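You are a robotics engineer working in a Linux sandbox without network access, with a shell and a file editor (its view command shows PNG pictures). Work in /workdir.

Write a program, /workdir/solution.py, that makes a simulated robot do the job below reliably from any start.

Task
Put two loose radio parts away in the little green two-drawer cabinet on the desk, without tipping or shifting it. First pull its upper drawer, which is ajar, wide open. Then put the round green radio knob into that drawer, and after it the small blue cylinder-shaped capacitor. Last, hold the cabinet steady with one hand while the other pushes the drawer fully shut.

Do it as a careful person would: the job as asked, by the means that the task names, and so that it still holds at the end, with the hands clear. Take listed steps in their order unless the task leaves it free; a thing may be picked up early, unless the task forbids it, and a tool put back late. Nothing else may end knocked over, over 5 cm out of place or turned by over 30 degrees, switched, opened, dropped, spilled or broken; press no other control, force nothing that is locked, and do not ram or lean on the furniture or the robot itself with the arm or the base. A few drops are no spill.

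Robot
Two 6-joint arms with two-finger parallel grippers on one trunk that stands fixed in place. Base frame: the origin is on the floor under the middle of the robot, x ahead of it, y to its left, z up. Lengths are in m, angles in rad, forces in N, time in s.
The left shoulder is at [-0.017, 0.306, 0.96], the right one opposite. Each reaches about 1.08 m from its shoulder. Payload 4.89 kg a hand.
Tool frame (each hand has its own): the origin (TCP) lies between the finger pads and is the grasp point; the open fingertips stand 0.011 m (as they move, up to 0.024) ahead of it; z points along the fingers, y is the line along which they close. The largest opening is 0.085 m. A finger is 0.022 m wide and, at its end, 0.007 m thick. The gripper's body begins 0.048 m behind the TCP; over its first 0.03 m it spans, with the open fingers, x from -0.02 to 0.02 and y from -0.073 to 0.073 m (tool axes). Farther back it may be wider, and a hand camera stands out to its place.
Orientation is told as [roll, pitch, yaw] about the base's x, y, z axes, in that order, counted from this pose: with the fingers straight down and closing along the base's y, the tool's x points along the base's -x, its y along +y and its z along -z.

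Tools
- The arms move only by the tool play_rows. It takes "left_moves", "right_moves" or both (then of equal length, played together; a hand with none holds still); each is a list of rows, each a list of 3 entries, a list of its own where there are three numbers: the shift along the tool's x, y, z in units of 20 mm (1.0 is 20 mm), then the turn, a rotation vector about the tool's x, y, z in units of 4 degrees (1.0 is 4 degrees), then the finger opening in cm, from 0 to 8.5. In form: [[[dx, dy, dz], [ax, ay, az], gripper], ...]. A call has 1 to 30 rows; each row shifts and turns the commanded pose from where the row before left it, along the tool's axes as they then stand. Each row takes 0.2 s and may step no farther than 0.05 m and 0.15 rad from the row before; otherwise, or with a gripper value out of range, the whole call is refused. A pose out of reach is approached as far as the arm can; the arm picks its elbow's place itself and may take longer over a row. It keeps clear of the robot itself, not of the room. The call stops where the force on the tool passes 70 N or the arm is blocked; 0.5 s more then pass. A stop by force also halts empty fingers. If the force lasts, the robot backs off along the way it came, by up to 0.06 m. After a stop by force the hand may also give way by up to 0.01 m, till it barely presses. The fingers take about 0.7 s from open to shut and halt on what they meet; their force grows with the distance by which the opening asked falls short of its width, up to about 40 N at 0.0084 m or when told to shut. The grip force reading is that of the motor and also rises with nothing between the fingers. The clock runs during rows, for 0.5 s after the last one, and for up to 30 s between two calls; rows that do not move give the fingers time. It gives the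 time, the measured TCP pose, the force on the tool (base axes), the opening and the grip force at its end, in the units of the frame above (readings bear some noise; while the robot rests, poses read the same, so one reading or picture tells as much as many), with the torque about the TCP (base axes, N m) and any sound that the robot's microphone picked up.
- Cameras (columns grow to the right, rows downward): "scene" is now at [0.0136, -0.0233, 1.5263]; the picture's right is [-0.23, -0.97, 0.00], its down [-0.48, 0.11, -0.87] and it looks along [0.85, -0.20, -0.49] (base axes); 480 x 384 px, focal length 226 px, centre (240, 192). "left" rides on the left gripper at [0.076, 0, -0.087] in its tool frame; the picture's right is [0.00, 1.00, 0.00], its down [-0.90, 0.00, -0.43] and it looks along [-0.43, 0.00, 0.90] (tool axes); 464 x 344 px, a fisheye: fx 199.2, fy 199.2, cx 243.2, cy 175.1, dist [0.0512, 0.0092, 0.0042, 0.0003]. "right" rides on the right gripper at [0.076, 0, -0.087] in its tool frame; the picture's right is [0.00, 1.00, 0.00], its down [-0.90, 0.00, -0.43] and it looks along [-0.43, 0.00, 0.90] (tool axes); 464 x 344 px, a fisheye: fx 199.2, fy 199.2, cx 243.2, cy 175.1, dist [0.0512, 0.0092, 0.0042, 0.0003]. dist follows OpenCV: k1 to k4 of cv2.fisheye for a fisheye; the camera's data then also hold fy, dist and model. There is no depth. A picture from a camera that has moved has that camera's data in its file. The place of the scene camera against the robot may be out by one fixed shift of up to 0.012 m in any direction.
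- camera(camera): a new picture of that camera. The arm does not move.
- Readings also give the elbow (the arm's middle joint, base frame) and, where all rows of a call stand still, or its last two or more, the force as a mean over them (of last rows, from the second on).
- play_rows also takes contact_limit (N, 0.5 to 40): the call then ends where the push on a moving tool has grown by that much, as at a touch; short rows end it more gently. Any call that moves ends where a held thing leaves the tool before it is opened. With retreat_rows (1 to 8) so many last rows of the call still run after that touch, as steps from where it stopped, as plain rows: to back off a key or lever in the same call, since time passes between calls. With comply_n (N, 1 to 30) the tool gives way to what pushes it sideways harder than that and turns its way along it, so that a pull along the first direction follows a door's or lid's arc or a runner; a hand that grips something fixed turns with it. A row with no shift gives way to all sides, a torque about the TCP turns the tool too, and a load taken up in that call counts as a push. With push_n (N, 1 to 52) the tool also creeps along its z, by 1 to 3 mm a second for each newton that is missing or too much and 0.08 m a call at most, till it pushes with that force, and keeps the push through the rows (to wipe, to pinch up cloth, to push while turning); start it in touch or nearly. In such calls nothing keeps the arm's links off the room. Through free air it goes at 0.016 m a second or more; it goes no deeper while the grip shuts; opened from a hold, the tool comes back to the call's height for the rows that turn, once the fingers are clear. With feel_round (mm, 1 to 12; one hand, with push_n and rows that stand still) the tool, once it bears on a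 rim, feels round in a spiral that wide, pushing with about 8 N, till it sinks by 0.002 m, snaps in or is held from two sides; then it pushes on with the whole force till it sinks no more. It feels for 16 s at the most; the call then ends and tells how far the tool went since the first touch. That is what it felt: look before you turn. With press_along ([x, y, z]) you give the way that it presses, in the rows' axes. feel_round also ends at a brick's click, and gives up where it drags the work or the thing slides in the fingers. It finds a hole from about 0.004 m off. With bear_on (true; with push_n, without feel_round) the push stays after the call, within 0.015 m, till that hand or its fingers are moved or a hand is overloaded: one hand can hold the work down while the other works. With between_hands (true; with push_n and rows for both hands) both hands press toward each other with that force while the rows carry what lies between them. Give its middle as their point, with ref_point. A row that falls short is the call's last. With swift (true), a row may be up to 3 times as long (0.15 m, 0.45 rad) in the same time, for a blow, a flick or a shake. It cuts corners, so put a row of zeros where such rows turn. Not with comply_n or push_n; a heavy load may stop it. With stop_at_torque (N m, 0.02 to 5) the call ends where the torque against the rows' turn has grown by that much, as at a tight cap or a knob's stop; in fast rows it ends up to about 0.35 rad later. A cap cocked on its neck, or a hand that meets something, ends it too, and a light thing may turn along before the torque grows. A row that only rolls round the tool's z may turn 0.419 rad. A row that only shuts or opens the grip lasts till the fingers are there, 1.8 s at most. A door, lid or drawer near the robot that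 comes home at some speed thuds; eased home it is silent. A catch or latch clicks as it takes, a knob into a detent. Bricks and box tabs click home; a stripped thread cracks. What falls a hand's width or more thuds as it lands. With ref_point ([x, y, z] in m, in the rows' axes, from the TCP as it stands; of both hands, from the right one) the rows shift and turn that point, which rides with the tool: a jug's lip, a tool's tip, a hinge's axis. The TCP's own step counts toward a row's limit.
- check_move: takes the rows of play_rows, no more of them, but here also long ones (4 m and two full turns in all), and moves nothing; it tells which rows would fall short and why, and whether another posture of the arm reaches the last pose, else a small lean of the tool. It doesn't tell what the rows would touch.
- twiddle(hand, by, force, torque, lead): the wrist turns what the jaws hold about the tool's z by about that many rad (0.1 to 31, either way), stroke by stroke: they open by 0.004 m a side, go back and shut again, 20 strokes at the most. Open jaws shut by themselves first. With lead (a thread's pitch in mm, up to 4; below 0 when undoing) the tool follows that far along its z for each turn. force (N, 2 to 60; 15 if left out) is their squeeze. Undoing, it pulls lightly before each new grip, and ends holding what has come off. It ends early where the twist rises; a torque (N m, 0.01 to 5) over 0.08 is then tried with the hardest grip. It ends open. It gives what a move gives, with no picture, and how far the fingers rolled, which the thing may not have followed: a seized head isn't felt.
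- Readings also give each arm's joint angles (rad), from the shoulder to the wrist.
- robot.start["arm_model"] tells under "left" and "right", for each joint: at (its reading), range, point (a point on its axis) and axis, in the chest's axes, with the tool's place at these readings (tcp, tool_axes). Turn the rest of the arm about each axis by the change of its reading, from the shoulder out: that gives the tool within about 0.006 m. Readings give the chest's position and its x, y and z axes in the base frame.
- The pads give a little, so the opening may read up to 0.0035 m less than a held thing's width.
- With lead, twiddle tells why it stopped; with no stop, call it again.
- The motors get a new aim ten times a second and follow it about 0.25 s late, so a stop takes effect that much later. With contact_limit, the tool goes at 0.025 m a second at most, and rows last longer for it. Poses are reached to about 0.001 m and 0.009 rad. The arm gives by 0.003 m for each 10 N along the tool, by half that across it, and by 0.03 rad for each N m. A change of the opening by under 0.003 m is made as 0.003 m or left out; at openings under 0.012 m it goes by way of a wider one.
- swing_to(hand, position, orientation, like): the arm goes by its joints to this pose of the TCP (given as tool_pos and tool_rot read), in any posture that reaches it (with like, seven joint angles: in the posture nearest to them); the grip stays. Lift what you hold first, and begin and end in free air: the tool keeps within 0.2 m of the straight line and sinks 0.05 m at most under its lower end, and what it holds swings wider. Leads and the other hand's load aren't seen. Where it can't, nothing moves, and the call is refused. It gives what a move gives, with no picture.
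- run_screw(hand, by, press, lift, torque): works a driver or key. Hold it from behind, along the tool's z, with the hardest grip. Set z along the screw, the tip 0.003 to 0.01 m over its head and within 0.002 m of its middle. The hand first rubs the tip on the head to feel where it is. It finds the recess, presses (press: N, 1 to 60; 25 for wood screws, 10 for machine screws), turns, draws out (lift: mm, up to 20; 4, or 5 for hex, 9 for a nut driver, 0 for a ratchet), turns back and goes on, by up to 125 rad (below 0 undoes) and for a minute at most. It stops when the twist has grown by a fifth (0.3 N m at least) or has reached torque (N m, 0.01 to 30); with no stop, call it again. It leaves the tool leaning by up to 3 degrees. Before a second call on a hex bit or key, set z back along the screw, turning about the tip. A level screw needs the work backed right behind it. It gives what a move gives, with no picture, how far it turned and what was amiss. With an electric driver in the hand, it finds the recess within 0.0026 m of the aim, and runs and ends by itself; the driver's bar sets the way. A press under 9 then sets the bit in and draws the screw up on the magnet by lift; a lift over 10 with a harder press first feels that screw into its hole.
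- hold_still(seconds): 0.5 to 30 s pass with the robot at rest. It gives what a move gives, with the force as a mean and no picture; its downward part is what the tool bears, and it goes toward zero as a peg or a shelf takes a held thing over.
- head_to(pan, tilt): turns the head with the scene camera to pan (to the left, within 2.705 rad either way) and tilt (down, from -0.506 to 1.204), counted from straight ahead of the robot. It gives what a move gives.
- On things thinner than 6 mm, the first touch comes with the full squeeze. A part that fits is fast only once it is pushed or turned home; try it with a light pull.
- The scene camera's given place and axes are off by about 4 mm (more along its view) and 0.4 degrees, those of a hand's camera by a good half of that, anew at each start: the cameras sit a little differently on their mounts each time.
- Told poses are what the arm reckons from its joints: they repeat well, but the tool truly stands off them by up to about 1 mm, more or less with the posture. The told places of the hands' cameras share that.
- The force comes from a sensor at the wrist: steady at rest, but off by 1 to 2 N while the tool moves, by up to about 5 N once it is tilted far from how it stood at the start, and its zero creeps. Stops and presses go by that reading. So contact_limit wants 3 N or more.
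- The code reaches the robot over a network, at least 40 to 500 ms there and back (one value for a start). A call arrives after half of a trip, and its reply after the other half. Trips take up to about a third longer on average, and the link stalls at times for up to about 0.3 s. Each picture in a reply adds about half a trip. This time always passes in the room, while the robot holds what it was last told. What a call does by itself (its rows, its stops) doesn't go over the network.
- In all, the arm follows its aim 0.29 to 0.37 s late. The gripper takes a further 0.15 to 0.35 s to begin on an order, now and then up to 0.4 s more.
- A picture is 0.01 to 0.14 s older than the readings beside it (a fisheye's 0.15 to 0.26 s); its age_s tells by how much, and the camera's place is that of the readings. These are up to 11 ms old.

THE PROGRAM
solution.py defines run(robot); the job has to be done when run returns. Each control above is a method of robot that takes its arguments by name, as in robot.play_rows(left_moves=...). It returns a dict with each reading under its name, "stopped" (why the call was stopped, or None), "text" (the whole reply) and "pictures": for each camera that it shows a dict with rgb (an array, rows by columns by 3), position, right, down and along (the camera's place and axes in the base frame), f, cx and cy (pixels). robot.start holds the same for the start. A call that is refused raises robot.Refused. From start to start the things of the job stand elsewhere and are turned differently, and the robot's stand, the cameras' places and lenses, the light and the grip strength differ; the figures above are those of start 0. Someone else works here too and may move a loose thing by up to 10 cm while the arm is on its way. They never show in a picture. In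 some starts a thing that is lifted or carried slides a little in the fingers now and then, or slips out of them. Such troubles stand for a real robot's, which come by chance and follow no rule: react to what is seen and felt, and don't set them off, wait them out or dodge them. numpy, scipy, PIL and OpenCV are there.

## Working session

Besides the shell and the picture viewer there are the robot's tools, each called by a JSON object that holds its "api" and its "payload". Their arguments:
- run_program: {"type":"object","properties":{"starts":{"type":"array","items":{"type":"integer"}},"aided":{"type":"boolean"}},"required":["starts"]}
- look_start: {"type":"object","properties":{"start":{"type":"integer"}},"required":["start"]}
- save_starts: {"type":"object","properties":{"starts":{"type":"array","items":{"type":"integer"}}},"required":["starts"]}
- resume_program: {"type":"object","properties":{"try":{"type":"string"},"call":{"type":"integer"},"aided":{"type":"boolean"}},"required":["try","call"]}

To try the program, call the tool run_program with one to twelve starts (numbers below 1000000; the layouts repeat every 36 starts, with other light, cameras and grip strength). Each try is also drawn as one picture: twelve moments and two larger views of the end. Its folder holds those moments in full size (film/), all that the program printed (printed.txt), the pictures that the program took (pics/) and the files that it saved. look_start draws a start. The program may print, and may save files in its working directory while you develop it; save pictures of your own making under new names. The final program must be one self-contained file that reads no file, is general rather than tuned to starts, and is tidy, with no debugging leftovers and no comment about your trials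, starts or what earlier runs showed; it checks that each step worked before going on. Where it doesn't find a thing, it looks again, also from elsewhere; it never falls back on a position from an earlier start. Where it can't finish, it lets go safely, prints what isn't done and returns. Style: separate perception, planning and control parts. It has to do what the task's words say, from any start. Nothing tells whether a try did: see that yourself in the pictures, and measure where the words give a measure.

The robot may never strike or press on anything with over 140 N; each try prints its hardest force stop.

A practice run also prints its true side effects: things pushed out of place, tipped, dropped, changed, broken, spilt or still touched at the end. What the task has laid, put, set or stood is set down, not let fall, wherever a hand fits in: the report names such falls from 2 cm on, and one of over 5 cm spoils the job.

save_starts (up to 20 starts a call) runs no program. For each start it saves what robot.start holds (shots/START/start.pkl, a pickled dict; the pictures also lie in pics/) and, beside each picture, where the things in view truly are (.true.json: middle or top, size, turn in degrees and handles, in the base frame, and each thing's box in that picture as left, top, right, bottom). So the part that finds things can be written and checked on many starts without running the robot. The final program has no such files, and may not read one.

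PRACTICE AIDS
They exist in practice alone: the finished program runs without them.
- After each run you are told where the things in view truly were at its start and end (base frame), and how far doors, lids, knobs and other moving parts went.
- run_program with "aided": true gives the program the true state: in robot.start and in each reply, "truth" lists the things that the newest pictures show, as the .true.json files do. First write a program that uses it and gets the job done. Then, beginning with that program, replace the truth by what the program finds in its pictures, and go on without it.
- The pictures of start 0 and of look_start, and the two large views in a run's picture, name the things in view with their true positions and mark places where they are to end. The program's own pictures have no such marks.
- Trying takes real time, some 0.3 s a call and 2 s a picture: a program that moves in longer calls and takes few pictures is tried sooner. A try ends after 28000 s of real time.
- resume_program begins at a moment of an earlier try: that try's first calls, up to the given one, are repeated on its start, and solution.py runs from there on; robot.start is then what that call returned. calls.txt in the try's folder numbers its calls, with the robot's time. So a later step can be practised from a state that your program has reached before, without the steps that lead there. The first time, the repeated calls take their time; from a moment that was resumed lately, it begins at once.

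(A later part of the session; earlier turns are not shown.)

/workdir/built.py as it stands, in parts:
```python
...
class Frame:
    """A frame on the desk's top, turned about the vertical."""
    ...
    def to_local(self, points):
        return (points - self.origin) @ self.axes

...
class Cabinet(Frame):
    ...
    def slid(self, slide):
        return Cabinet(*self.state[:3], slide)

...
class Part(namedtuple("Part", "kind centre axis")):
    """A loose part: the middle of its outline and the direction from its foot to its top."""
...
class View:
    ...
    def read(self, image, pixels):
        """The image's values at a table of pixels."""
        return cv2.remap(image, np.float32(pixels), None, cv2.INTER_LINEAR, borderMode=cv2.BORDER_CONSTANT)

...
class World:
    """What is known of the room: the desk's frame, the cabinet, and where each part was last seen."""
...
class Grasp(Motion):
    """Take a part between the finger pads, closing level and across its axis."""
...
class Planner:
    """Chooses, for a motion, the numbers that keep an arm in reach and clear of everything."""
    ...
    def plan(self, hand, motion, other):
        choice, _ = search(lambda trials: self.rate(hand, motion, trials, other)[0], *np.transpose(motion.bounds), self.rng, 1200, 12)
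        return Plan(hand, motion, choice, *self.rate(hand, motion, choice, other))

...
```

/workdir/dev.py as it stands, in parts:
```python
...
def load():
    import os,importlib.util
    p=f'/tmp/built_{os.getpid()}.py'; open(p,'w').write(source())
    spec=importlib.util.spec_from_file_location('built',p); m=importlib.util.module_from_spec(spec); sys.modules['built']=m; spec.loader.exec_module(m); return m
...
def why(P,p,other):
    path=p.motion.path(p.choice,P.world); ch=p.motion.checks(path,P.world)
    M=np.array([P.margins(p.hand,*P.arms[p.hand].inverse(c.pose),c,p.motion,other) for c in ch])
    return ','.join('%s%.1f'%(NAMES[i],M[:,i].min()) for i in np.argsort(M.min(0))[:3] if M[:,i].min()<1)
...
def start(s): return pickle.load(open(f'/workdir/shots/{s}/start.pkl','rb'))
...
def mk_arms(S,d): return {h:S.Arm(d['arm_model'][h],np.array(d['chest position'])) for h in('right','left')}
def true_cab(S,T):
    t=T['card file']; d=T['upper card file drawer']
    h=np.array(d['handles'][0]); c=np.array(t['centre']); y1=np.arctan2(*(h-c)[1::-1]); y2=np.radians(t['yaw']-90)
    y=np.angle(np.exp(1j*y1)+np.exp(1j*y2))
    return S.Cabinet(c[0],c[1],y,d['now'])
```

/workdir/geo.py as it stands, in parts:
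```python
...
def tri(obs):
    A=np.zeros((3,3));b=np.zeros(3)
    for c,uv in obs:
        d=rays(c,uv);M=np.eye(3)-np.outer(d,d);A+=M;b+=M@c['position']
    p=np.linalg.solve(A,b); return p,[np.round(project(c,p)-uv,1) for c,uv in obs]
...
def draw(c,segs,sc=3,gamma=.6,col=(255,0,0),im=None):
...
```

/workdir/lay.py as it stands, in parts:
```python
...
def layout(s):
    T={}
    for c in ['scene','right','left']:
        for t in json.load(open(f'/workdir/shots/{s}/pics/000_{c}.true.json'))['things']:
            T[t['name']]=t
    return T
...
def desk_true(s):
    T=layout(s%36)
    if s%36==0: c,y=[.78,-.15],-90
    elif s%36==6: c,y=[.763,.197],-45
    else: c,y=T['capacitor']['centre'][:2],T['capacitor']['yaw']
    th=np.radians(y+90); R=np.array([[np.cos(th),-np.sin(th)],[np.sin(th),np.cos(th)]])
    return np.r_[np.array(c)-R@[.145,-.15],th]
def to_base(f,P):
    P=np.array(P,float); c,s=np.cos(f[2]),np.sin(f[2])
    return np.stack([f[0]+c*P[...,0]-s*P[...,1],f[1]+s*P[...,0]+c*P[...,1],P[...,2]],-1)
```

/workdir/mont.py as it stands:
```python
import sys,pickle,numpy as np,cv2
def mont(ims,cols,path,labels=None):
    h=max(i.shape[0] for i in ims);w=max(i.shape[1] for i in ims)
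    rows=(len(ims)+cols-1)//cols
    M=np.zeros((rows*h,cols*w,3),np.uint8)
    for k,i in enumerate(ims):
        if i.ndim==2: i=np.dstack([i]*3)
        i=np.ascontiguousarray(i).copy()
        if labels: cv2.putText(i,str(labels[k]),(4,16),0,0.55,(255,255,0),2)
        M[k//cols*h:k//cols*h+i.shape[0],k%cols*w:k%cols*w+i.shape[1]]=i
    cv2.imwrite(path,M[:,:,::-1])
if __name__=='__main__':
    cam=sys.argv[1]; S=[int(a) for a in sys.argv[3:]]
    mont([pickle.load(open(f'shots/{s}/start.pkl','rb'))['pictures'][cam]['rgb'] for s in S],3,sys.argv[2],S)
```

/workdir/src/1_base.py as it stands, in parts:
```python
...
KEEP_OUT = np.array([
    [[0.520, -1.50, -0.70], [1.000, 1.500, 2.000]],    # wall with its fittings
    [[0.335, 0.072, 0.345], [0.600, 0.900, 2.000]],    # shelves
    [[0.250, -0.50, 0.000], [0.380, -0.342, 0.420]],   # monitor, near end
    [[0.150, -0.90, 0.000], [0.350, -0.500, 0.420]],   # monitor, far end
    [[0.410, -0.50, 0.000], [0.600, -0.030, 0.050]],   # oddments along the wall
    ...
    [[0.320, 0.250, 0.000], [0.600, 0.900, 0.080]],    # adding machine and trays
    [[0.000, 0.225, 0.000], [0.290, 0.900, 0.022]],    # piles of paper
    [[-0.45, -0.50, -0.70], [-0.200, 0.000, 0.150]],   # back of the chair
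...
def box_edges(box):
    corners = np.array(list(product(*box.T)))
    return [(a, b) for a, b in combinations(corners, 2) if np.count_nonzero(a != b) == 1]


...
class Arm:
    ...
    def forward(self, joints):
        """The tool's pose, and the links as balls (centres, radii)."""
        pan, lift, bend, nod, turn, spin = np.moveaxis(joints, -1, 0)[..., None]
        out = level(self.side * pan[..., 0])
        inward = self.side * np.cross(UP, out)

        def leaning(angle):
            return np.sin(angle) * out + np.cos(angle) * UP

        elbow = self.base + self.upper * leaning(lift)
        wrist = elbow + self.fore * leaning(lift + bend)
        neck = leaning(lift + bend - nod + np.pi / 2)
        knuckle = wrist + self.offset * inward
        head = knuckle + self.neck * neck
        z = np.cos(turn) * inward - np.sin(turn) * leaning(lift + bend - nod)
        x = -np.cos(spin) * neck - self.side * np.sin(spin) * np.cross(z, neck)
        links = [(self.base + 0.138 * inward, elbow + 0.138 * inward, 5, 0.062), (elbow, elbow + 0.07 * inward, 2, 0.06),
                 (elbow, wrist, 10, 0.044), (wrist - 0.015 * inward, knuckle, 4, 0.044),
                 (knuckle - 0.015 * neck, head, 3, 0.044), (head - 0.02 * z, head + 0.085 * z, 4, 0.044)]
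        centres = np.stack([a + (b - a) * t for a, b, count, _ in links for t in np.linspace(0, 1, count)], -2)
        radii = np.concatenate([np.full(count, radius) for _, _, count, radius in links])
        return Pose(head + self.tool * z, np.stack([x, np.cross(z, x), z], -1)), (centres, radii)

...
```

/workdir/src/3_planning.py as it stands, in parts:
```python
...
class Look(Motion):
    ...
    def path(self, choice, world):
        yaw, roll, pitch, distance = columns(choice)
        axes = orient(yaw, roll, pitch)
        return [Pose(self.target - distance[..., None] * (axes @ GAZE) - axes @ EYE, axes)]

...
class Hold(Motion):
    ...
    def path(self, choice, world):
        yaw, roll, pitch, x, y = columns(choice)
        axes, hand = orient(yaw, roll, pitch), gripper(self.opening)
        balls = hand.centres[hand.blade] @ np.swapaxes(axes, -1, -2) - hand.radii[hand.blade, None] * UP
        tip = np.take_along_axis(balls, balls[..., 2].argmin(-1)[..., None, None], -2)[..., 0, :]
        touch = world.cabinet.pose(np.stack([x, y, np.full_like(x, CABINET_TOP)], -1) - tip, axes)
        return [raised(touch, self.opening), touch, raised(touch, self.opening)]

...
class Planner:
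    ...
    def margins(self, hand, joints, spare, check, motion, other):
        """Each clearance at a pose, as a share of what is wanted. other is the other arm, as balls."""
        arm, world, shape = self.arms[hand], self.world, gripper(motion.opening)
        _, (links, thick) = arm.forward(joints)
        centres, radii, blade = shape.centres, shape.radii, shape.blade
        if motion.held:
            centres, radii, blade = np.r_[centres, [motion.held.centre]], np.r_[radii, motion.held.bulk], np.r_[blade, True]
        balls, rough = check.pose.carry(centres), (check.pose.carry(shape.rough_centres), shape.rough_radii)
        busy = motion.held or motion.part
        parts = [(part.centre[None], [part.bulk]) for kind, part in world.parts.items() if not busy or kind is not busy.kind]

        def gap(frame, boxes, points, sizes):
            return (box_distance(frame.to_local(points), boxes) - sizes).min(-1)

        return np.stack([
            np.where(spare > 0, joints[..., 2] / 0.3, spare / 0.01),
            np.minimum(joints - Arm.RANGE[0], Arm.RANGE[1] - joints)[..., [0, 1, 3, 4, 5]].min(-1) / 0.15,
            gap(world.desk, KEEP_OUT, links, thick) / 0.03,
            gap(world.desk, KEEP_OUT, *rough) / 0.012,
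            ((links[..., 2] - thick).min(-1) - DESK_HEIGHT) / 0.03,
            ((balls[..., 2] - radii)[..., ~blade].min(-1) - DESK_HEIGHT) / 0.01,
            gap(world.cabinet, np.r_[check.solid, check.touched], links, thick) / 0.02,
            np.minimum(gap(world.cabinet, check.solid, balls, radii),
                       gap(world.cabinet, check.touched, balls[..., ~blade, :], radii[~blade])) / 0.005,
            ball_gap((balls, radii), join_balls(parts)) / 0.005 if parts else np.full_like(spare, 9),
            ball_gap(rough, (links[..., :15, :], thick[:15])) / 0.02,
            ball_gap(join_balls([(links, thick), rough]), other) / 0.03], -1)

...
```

View /workdir/v/a.png

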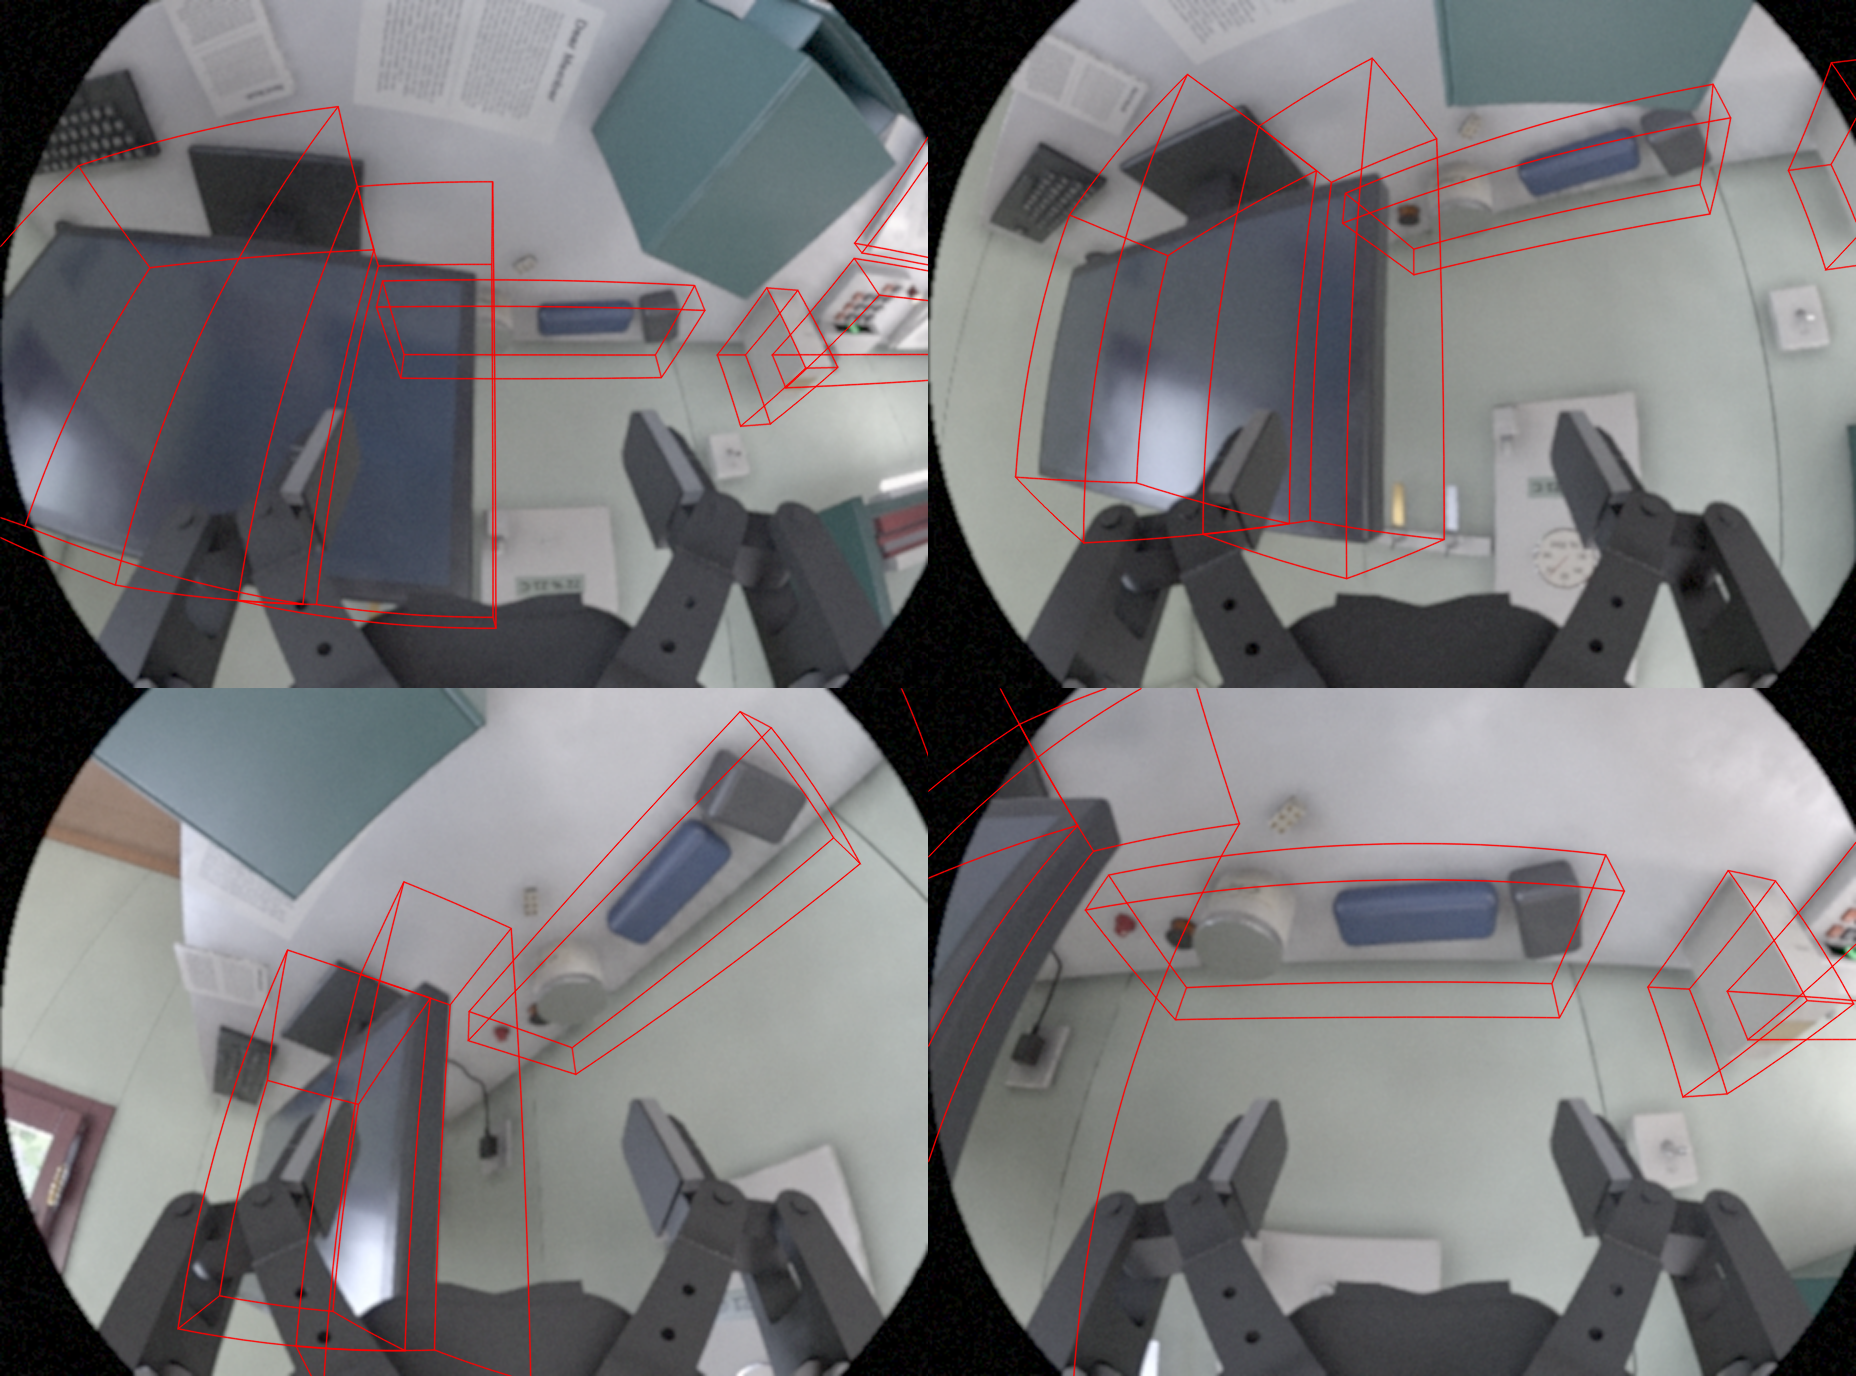

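View /workdir/v/b.png

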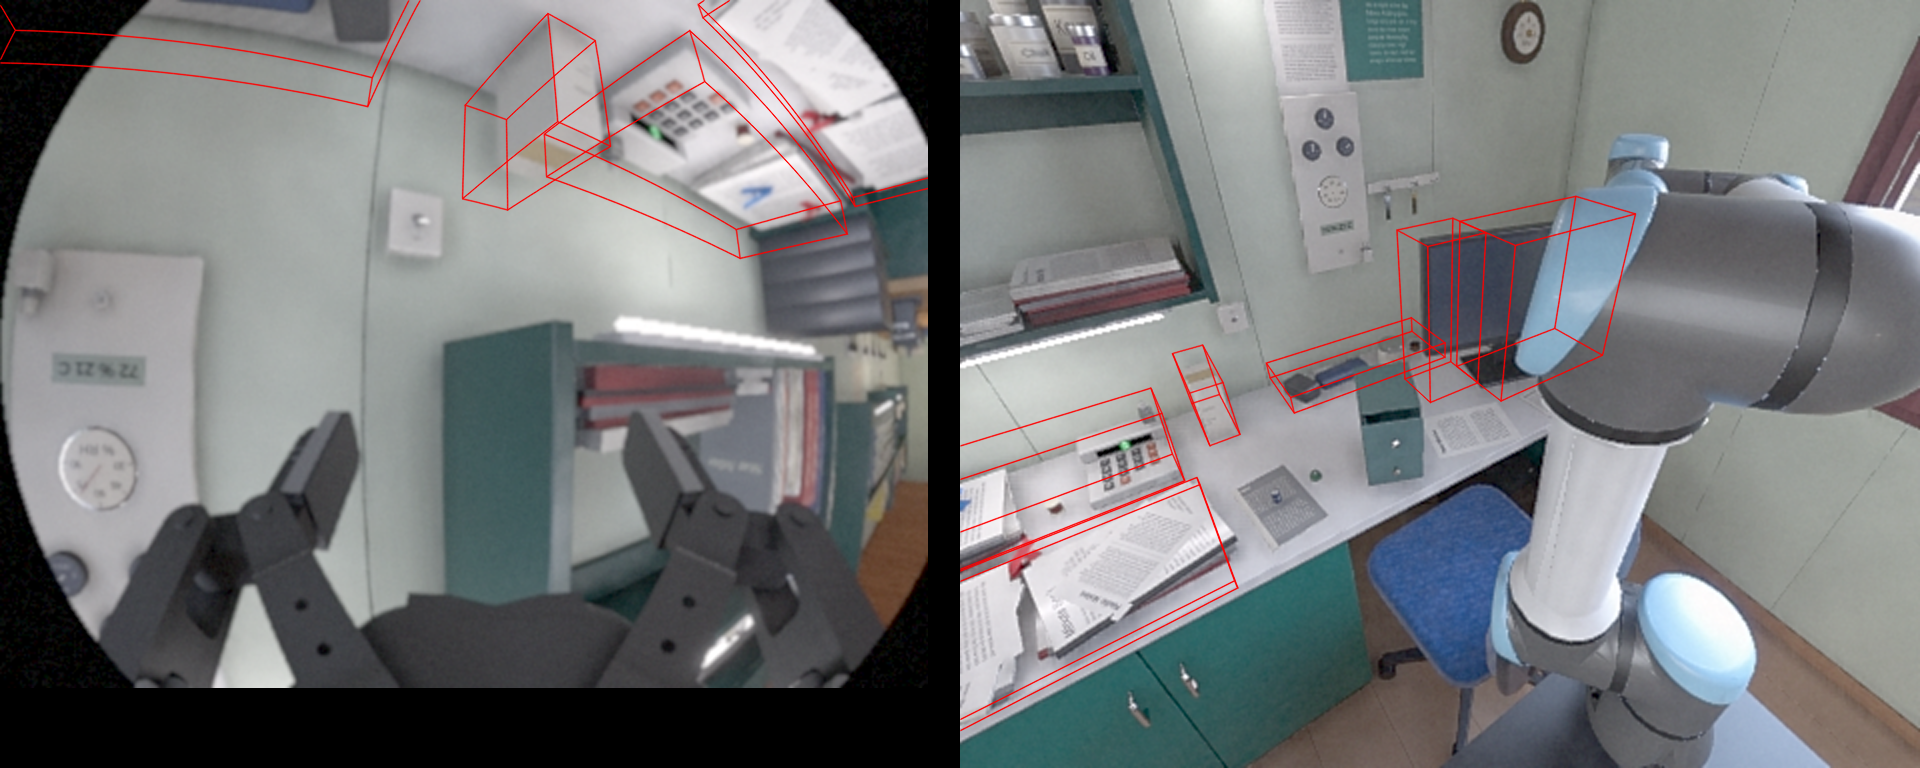

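```bash
cd /workdir && python - <<'EOF'
from dev import *
import geo,lay
S=load(); sh=pickle.load(open('runs/007_start4/shots.pkl','rb')); desk=S.Frame(.585,-.253,0.)
def P(i,x,y): return (sh[i][1],(np.array([x%928,y%688])+.5)/2-.5)
def SC(x,y): return (sh[10][1],(np.array([x-960,y])+.5)/2-.5)
for n,obs in {'near front bottom':[P(3,475,272),P(5,415,990),P(6,1105,800)],'near rear bottom':[P(4,1383,178),P(5,447,992),P(6,1122,840)],
  'near top':[P(3,472,598),P(4,1362,540),SC(1422,240)],'far bottom':[P(3,58,224),P(4,1075,268)],
  'paperw a':[P(6,1568,860),P(5,722,752),P(3,675,290)],'tin top':[P(6,1240,942),P(5,572,1000)],'carton top front l':[P(6,1812,995),P(8,572,110)]}.items():
    p,e=geo.tri(obs); print(n,desk.to_local(p),e)
for s in (4,15,27,28,31,32):
    T=lay.layout(s); f=lay.desk_true(s); d=S.Frame(*lay.to_base(f,[0,-.253,0])[:2],f[2]); c=true_cab(S,T)
    print(s,d.origin[:2],'cab',d.to_local(c.origin)[:2],np.degrees(c.yaw).round(),{k:(d.to_local(np.array(T[k]['centre'])).round(3).tolist(),T[k]['size'],T[k]['yaw']) for k in('monitor','cardboard box','paperweight','adding machine') if k in T and s in(4,31)})
EOF
cat > t_far.py <<'EOF'
from dev import *
import lay,sys
S=load(); rng=np.random.default_rng(0)
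for s in map(int,sys.argv[1:]):
    d=start(s); arms=mk_arms(S,d); T=lay.layout(s); f=lay.desk_true(s)
    W=S.World(); W.desk=S.Frame(*lay.to_base(f,[0,-.253,0])[:2],f[2]); part=S.Part(S.KNOB,np.array(T['radio knob']['centre']),S.UP)
    P=S.Planner(arms,W,rng); no=(np.full((1,3),9.),np.zeros(1))
    for slide in (.025,.113):
        W.cabinet=true_cab(S,T).slid(slide)
        for h in S.HANDS if s==32 else ['right']:
            g=P.plan(h,S.Grasp(part),no); print(s,slide,h,'c%.1f m%.2f'%(g.cost,g.margin),np.degrees(g.choice[:2]).round(),g.choice[2:].round(2),why(P,g,no))
EOF
python t_far.py 15 27 28 29 31 32
```

```text
near front bottom [ 0.2884 -0.36    0.1142] [array([-0.2,  1.3]), array([ 1.6, -2.5]), array([-4.6, -0.9])]
near rear bottom [ 0.325  -0.3766  0.091 ] [array([-0.8,  2.4]), array([ 0.8, -1.3]), array([ 0.2, -2.4])]
near top [ 0.2983 -0.361   0.4085] [array([-3.1,  3.7]), array([3.4, 0.7]), array([0.3, 1.5])]
far bottom [ 0.1839 -0.8862  0.0892] [array([-0. ,  0.7]), array([-0.2, -0.5])]
paperw a [ 0.4163 -0.0658  0.0084] [array([0.3, 0.9]), array([-0.9, -1.7]), array([-0.6,  0.4])]
tin top [ 0.4752 -0.3601  0.0499] [array([-0.8,  1.4]), array([-0.1, -1.2])]
carton top front l [0.3971 0.115  0.149 ] [array([ 1.5, -3.3]), array([-2. ,  2.3])]
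4 [ 0.585 -0.253] cab [ 0.13  -0.156] 158.0 {}
15 [ 0.585 -0.253] cab [ 0.167 -0.145] 30.0 {}
27 [ 0.585 -0.253] cab [ 0.163 -0.15 ] -159.0 {}
28 [ 0.585 -0.303] cab [ 0.117 -0.051] 7.0 {}
31 [ 0.585 -0.253] cab [ 0.214 -0.118] 3.0 {}
32 [ 0.585 -0.253] cab [ 0.223 -0.17 ] 177.0 {}
15 0.025 right c9.2 m0.25 [-111.  -17.] [0.68 0.1 ] cabH0.3,reach0.5,cabL0.8
15 0.113 right c111.7 m-2.28 [109. -34.] [0.   0.19] cabH-2.3,furnL-0.6,reach0.5
27 0.025 right c24.0 m-0.27 [-141.   19.] [0.99 0.14] cabL-0.3,furnH0.4,reach0.7
27 0.113 right c24.0 m-0.27 [-141.   19.] [0.98 0.15] cabL-0.3,furnH0.4,reach0.7
28 0.025 right c17.9 m-0.17 [-113.   22.] [1.  0.2] furnH-0.2,reach0.6
28 0.113 right c19.2 m-0.18 [ 65. -21.] [1.  0.2] furnH-0.2,reach0.6,cabL0.6
29 0.025 right c0.9 m1.49 [149.  48.] [1.   0.07] 
29 0.113 right c7.3 m0.53 [118.  67.] [0.81 0.13] furnL0.5,furnH0.6,cabH0.8
31 0.025 right c43.5 m-0.73 [-138.   22.] [0.98 0.16] cabL-0.7,furnH0.1,reach0.4
31 0.113 right c43.8 m-0.71 [-140.   21.] [0.72 0.18] cabL-0.7,furnH0.1,reach0.4
32 0.025 right c5.0 m0.25 [ 33. -24.] [0.92 0.11] furnH0.3
32 0.025 left c5.5 m0.25 [ 31. -39.] [1.   0.12] furnH0.2
32 0.113 right c5.0 m0.25 [ 34. -20.] [0.95 0.16] furnH0.3
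32 0.113 left c5.5 m0.25 [ 31. -40.] [0.98 0.14] furnH0.2
```

```bash
cd /workdir && python - <<'EOF'
p='src/1_base.py'; s=open(p).read()
a=s.index('    [[0.250, -0.50, 0.000], [0.380'); b=s.index('    [[0.000, 0.225')
s=s[:a]+'''    [[0.275, -0.42, 0.000], [0.335, -0.355, 0.415]],   # monitor, which stands askew, in three pieces
    [[0.250, -0.53, 0.000], [0.320, -0.420, 0.415]],
    [[0.165, -0.90, 0.000], [0.350, -0.530, 0.415]],
    [[0.410, -0.50, 0.000], [0.600, -0.045, 0.050]],   # oddments along the wall
    [[0.408, 0.112, 0.000], [0.600, 0.174, 0.152]],    # carton
    [[0.325, 0.262, 0.000], [0.600, 0.900, 0.065]],    # adding machine and trays
'''+s[b:]
s=s.replace('''                 (elbow, wrist, 10, 0.044), (wrist - 0.015 * inward, knuckle, 4, 0.044),
                 (knuckle - 0.015 * neck, head, 3, 0.044), (head - 0.02 * z, head + 0.085 * z, 4, 0.044)]''','''                 (elbow, wrist, 14, 0.04), (wrist - 0.015 * inward, knuckle, 7, 0.041),
                 (knuckle - 0.01 * neck, head + 0.01 * neck, 5, 0.041), (head - 0.02 * z, head + 0.09 * z, 5, 0.042)]''')
open(p,'w').write(s)
p='src/3_planning.py'; s=open(p).read()
s=s.replace("gap(world.desk, KEEP_OUT, *rough) / 0.012,","gap(world.desk, KEEP_OUT, balls, radii) / 0.015,")
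s=s.replace("(links[..., :15, :], thick[:15])","(links[..., :18, :], thick[:18])")
open(p,'w').write(s)
EOF
python t_far.py 15 27 28 31 32; python - <<'EOF'
import sys; sys.path.insert(0,'/workdir')
from dev import *
S=load(); d=start(31); m=d['arm_model']['right']; print({k:np.array(v).round(3).tolist() for k,v in m.items()}); a=mk_arms(S,d)['right']; print(a.__dict__)
import geo
from mont import mont
sh=pickle.load(open('runs/007_start4/shots.pkl','rb')); desk=S.Frame(.585,-.253,0.)
def P(i,x,y): return (sh[i][1],np.array([x,y],float))
mont([geo.draw(sh[i][1],[(desk.to_base(a),desk.to_base(b)) for bx in S.KEEP_OUT[6:9] for a,b in S.box_edges(bx)],sc=2) for i in (1,2)],2,'v/a.png')
EOF
```

```text
15 0.025 right c18.5 m-0.05 [109.  71.] [0.83 0.13] cabL-0.1,joint0.3,cabH0.9
15 0.113 right c85.5 m-2.25 [109. -34.] [0.  0.2] cabH-2.3,furnL0.4,reach0.4
27 0.025 right c12.5 m0.03 [-149.   18.] [1.  0.2] cabL0.0,reach0.6,furnL0.8
27 0.113 right c12.7 m0.03 [ 32. -18.] [1.   0.18] cabL0.0,reach0.6,furnL0.8
28 0.025 right c1.5 m0.94 [-123.   18.] [1.  0.2] furnH0.9
28 0.113 right c2.6 m0.78 [-129.   17.] [1.   0.17] cabL0.8,furnH0.8
31 0.025 right c30.7 m-0.52 [ 31. -20.] [0.69 0.19] cabL-0.5,reach0.4,furnL0.7
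31 0.113 right c29.8 m-0.51 [ 30. -20.] [0.98 0.2 ] cabL-0.5,reach0.4,furnL0.7
32 0.025 right c0.6 m1.11 [ 19. -22.] [1.  0.1] 
32 0.025 left c0.7 m1.13 [ 15. -27.] [0.98 0.15] 
32 0.113 right c0.6 m1.11 [ 19. -22.] [1.   0.11] 
32 0.113 left c0.7 m1.14 [ 13. -30.] [0.95 0.08] Traceback (most recent call last):
  File "<stdin>", line 3, in <module>
numpy._core._exceptions._UFuncOutputCastingError: Cannot cast ufunc 'multiply' output from dtype('float64') to dtype('bool') with casting rule 'same_kind'
```

View /workdir/v/a.png

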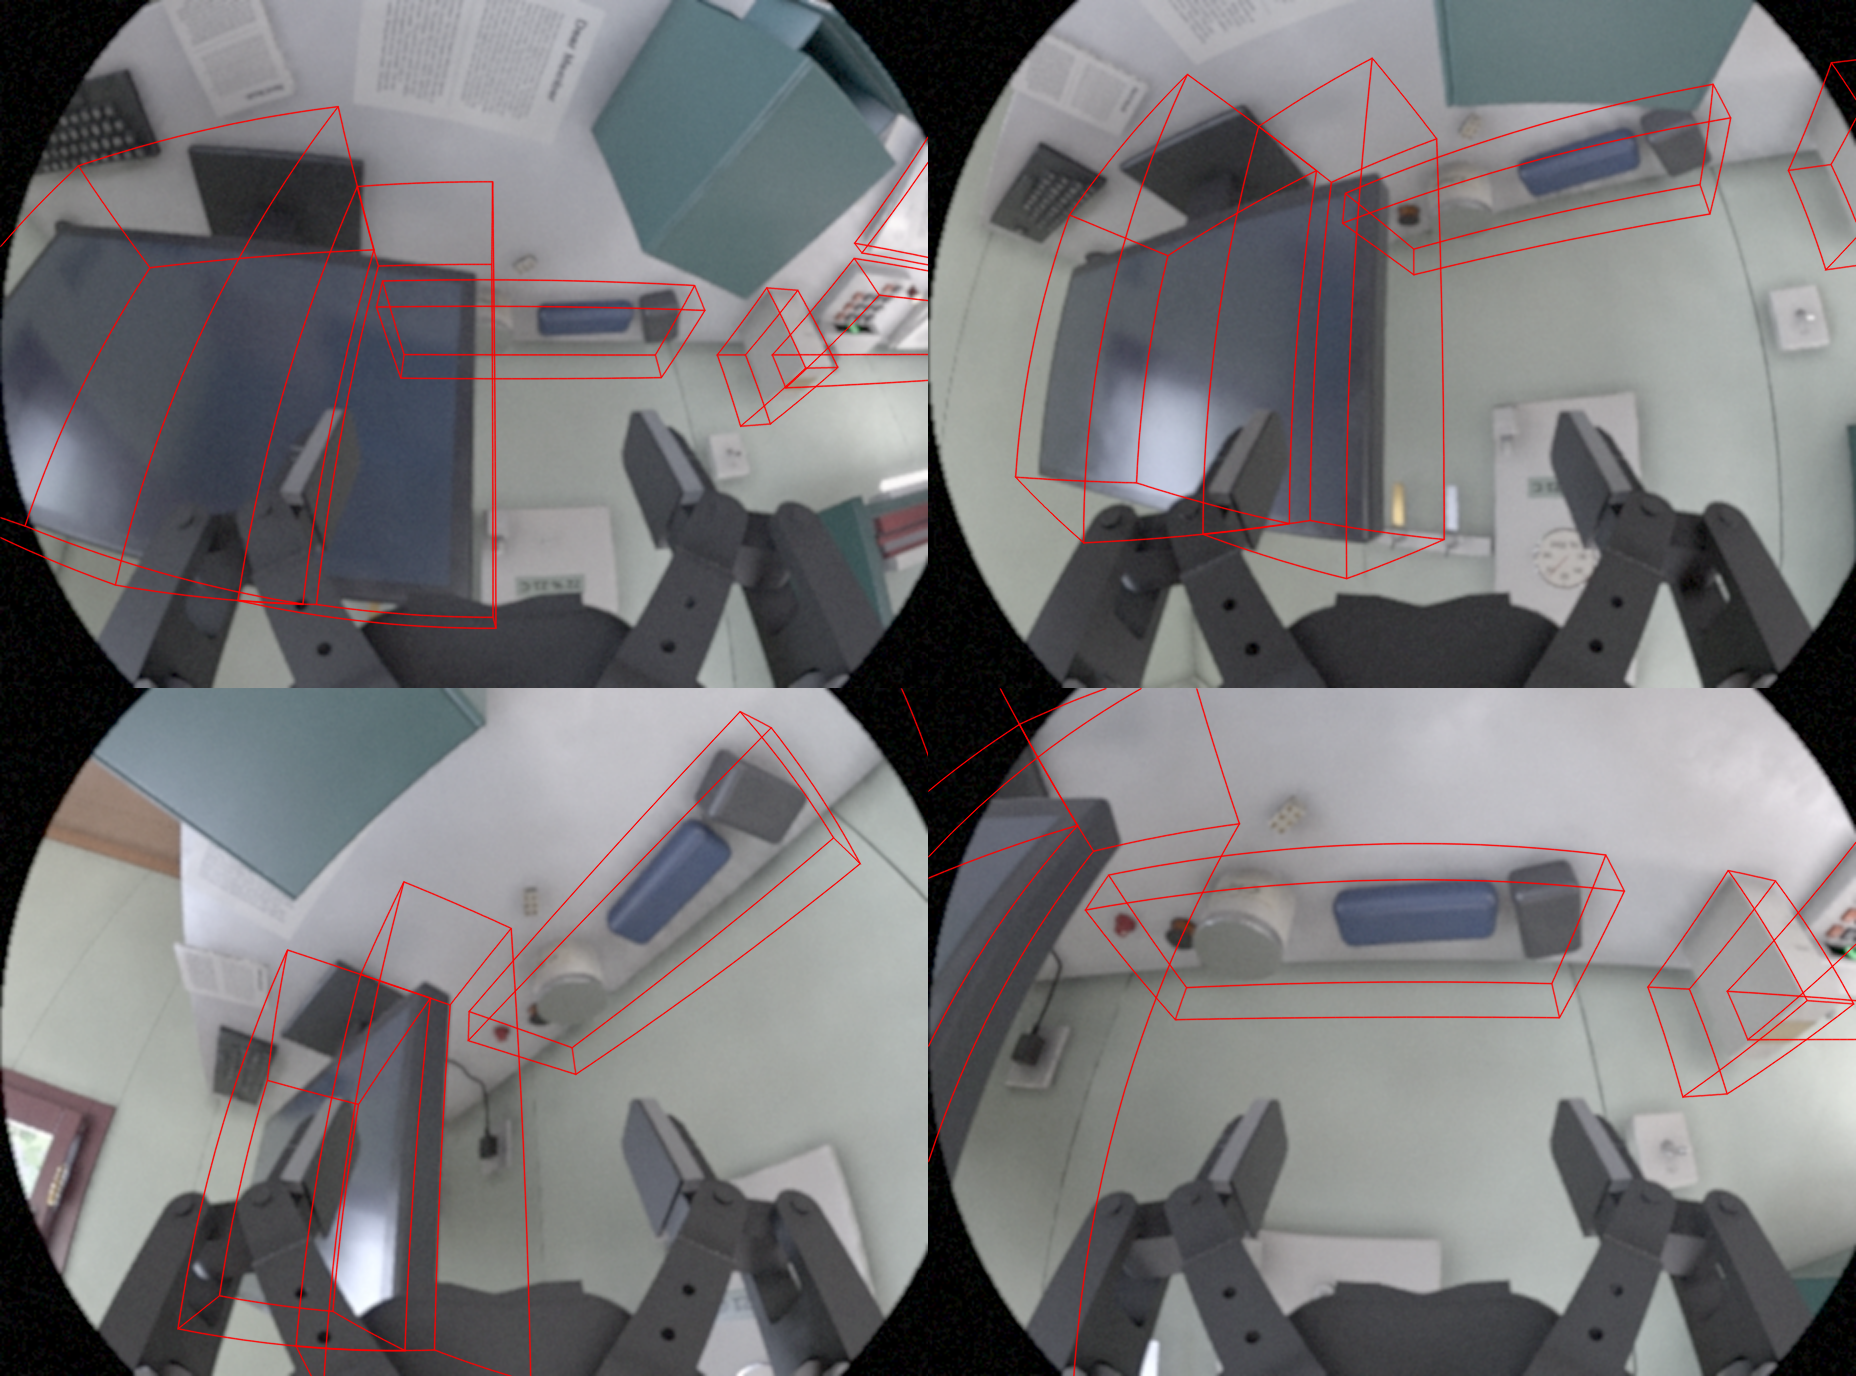

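```bash
cd /workdir && python - <<'EOF'
from dev import *
S=load(); d=start(31); m=d['arm_model']['right']
for k,v in m.items(): print(k,np.array(v).tolist() if not isinstance(v,np.ndarray) or v.dtype==bool else v.round(3).tolist())
a=mk_arms(S,d)['right']; print(a.__dict__)
import geo
from mont import mont
sh=pickle.load(open('runs/007_start4/shots.pkl','rb')); desk=S.Frame(.585,-.253,0.)
mont([geo.draw(sh[i][1],[(desk.to_base(a),desk.to_base(b)) for bx in S.KEEP_OUT[5:9] for a,b in S.box_edges(bx)],sc=2) for i in (1,2)],2,'v/a.png')
EOF
```

```text
at [-0.43459, -0.18937, 0.0, 1.48266, 1.29277, 1.56957, -0.43337]
range [[-2.96706, 2.96706], [-1.65806, 1.95477], [0.0, 0.0], [0.03491, 2.86234], [-1.15192, 4.76475], [-2.96706, 2.96706], [-3.05433, 3.05433]]
point [[0.06, -0.42, 0.0], [0.1181, -0.2948, 0.0], [0.1181, -0.2948, 0.0], [-0.0096, -0.38, 0.4174], [0.3323, -0.5387, 0.5248], [0.3858, -0.4235, 0.5248], [0.4765, -0.4655, 0.4248]]
axis [[0.0, 0.0, 1.0], [0.421, 0.907, 0.0], [0.0, 0.0, 0.0], [0.421, 0.907, 0.0], [-0.421, -0.907, 0.0], [-0.907, 0.421, 0.0005], [0.0001, 0.0014, -1.0]]
slides [False, False, False, False, False, False, False]
tcp [0.4765, -0.4653, 0.2827]
tool_axes [[-1.0, 0.0013, -0.0001], [0.0013, 1.0, 0.0014], [0.0001, 0.0014, -1.0]]
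{'side': np.float64(1.0), 'base': array([ 0.0601, -0.4199,  0.9601]), 'upper': np.float64(0.42496629224973836), 'fore': np.float64(0.3919172900401307), 'neck': np.float64(0.10000236451300741), 'offset': np.float64(0.13398729999999998), 'tool': np.float64(0.24205055000000003)}
```

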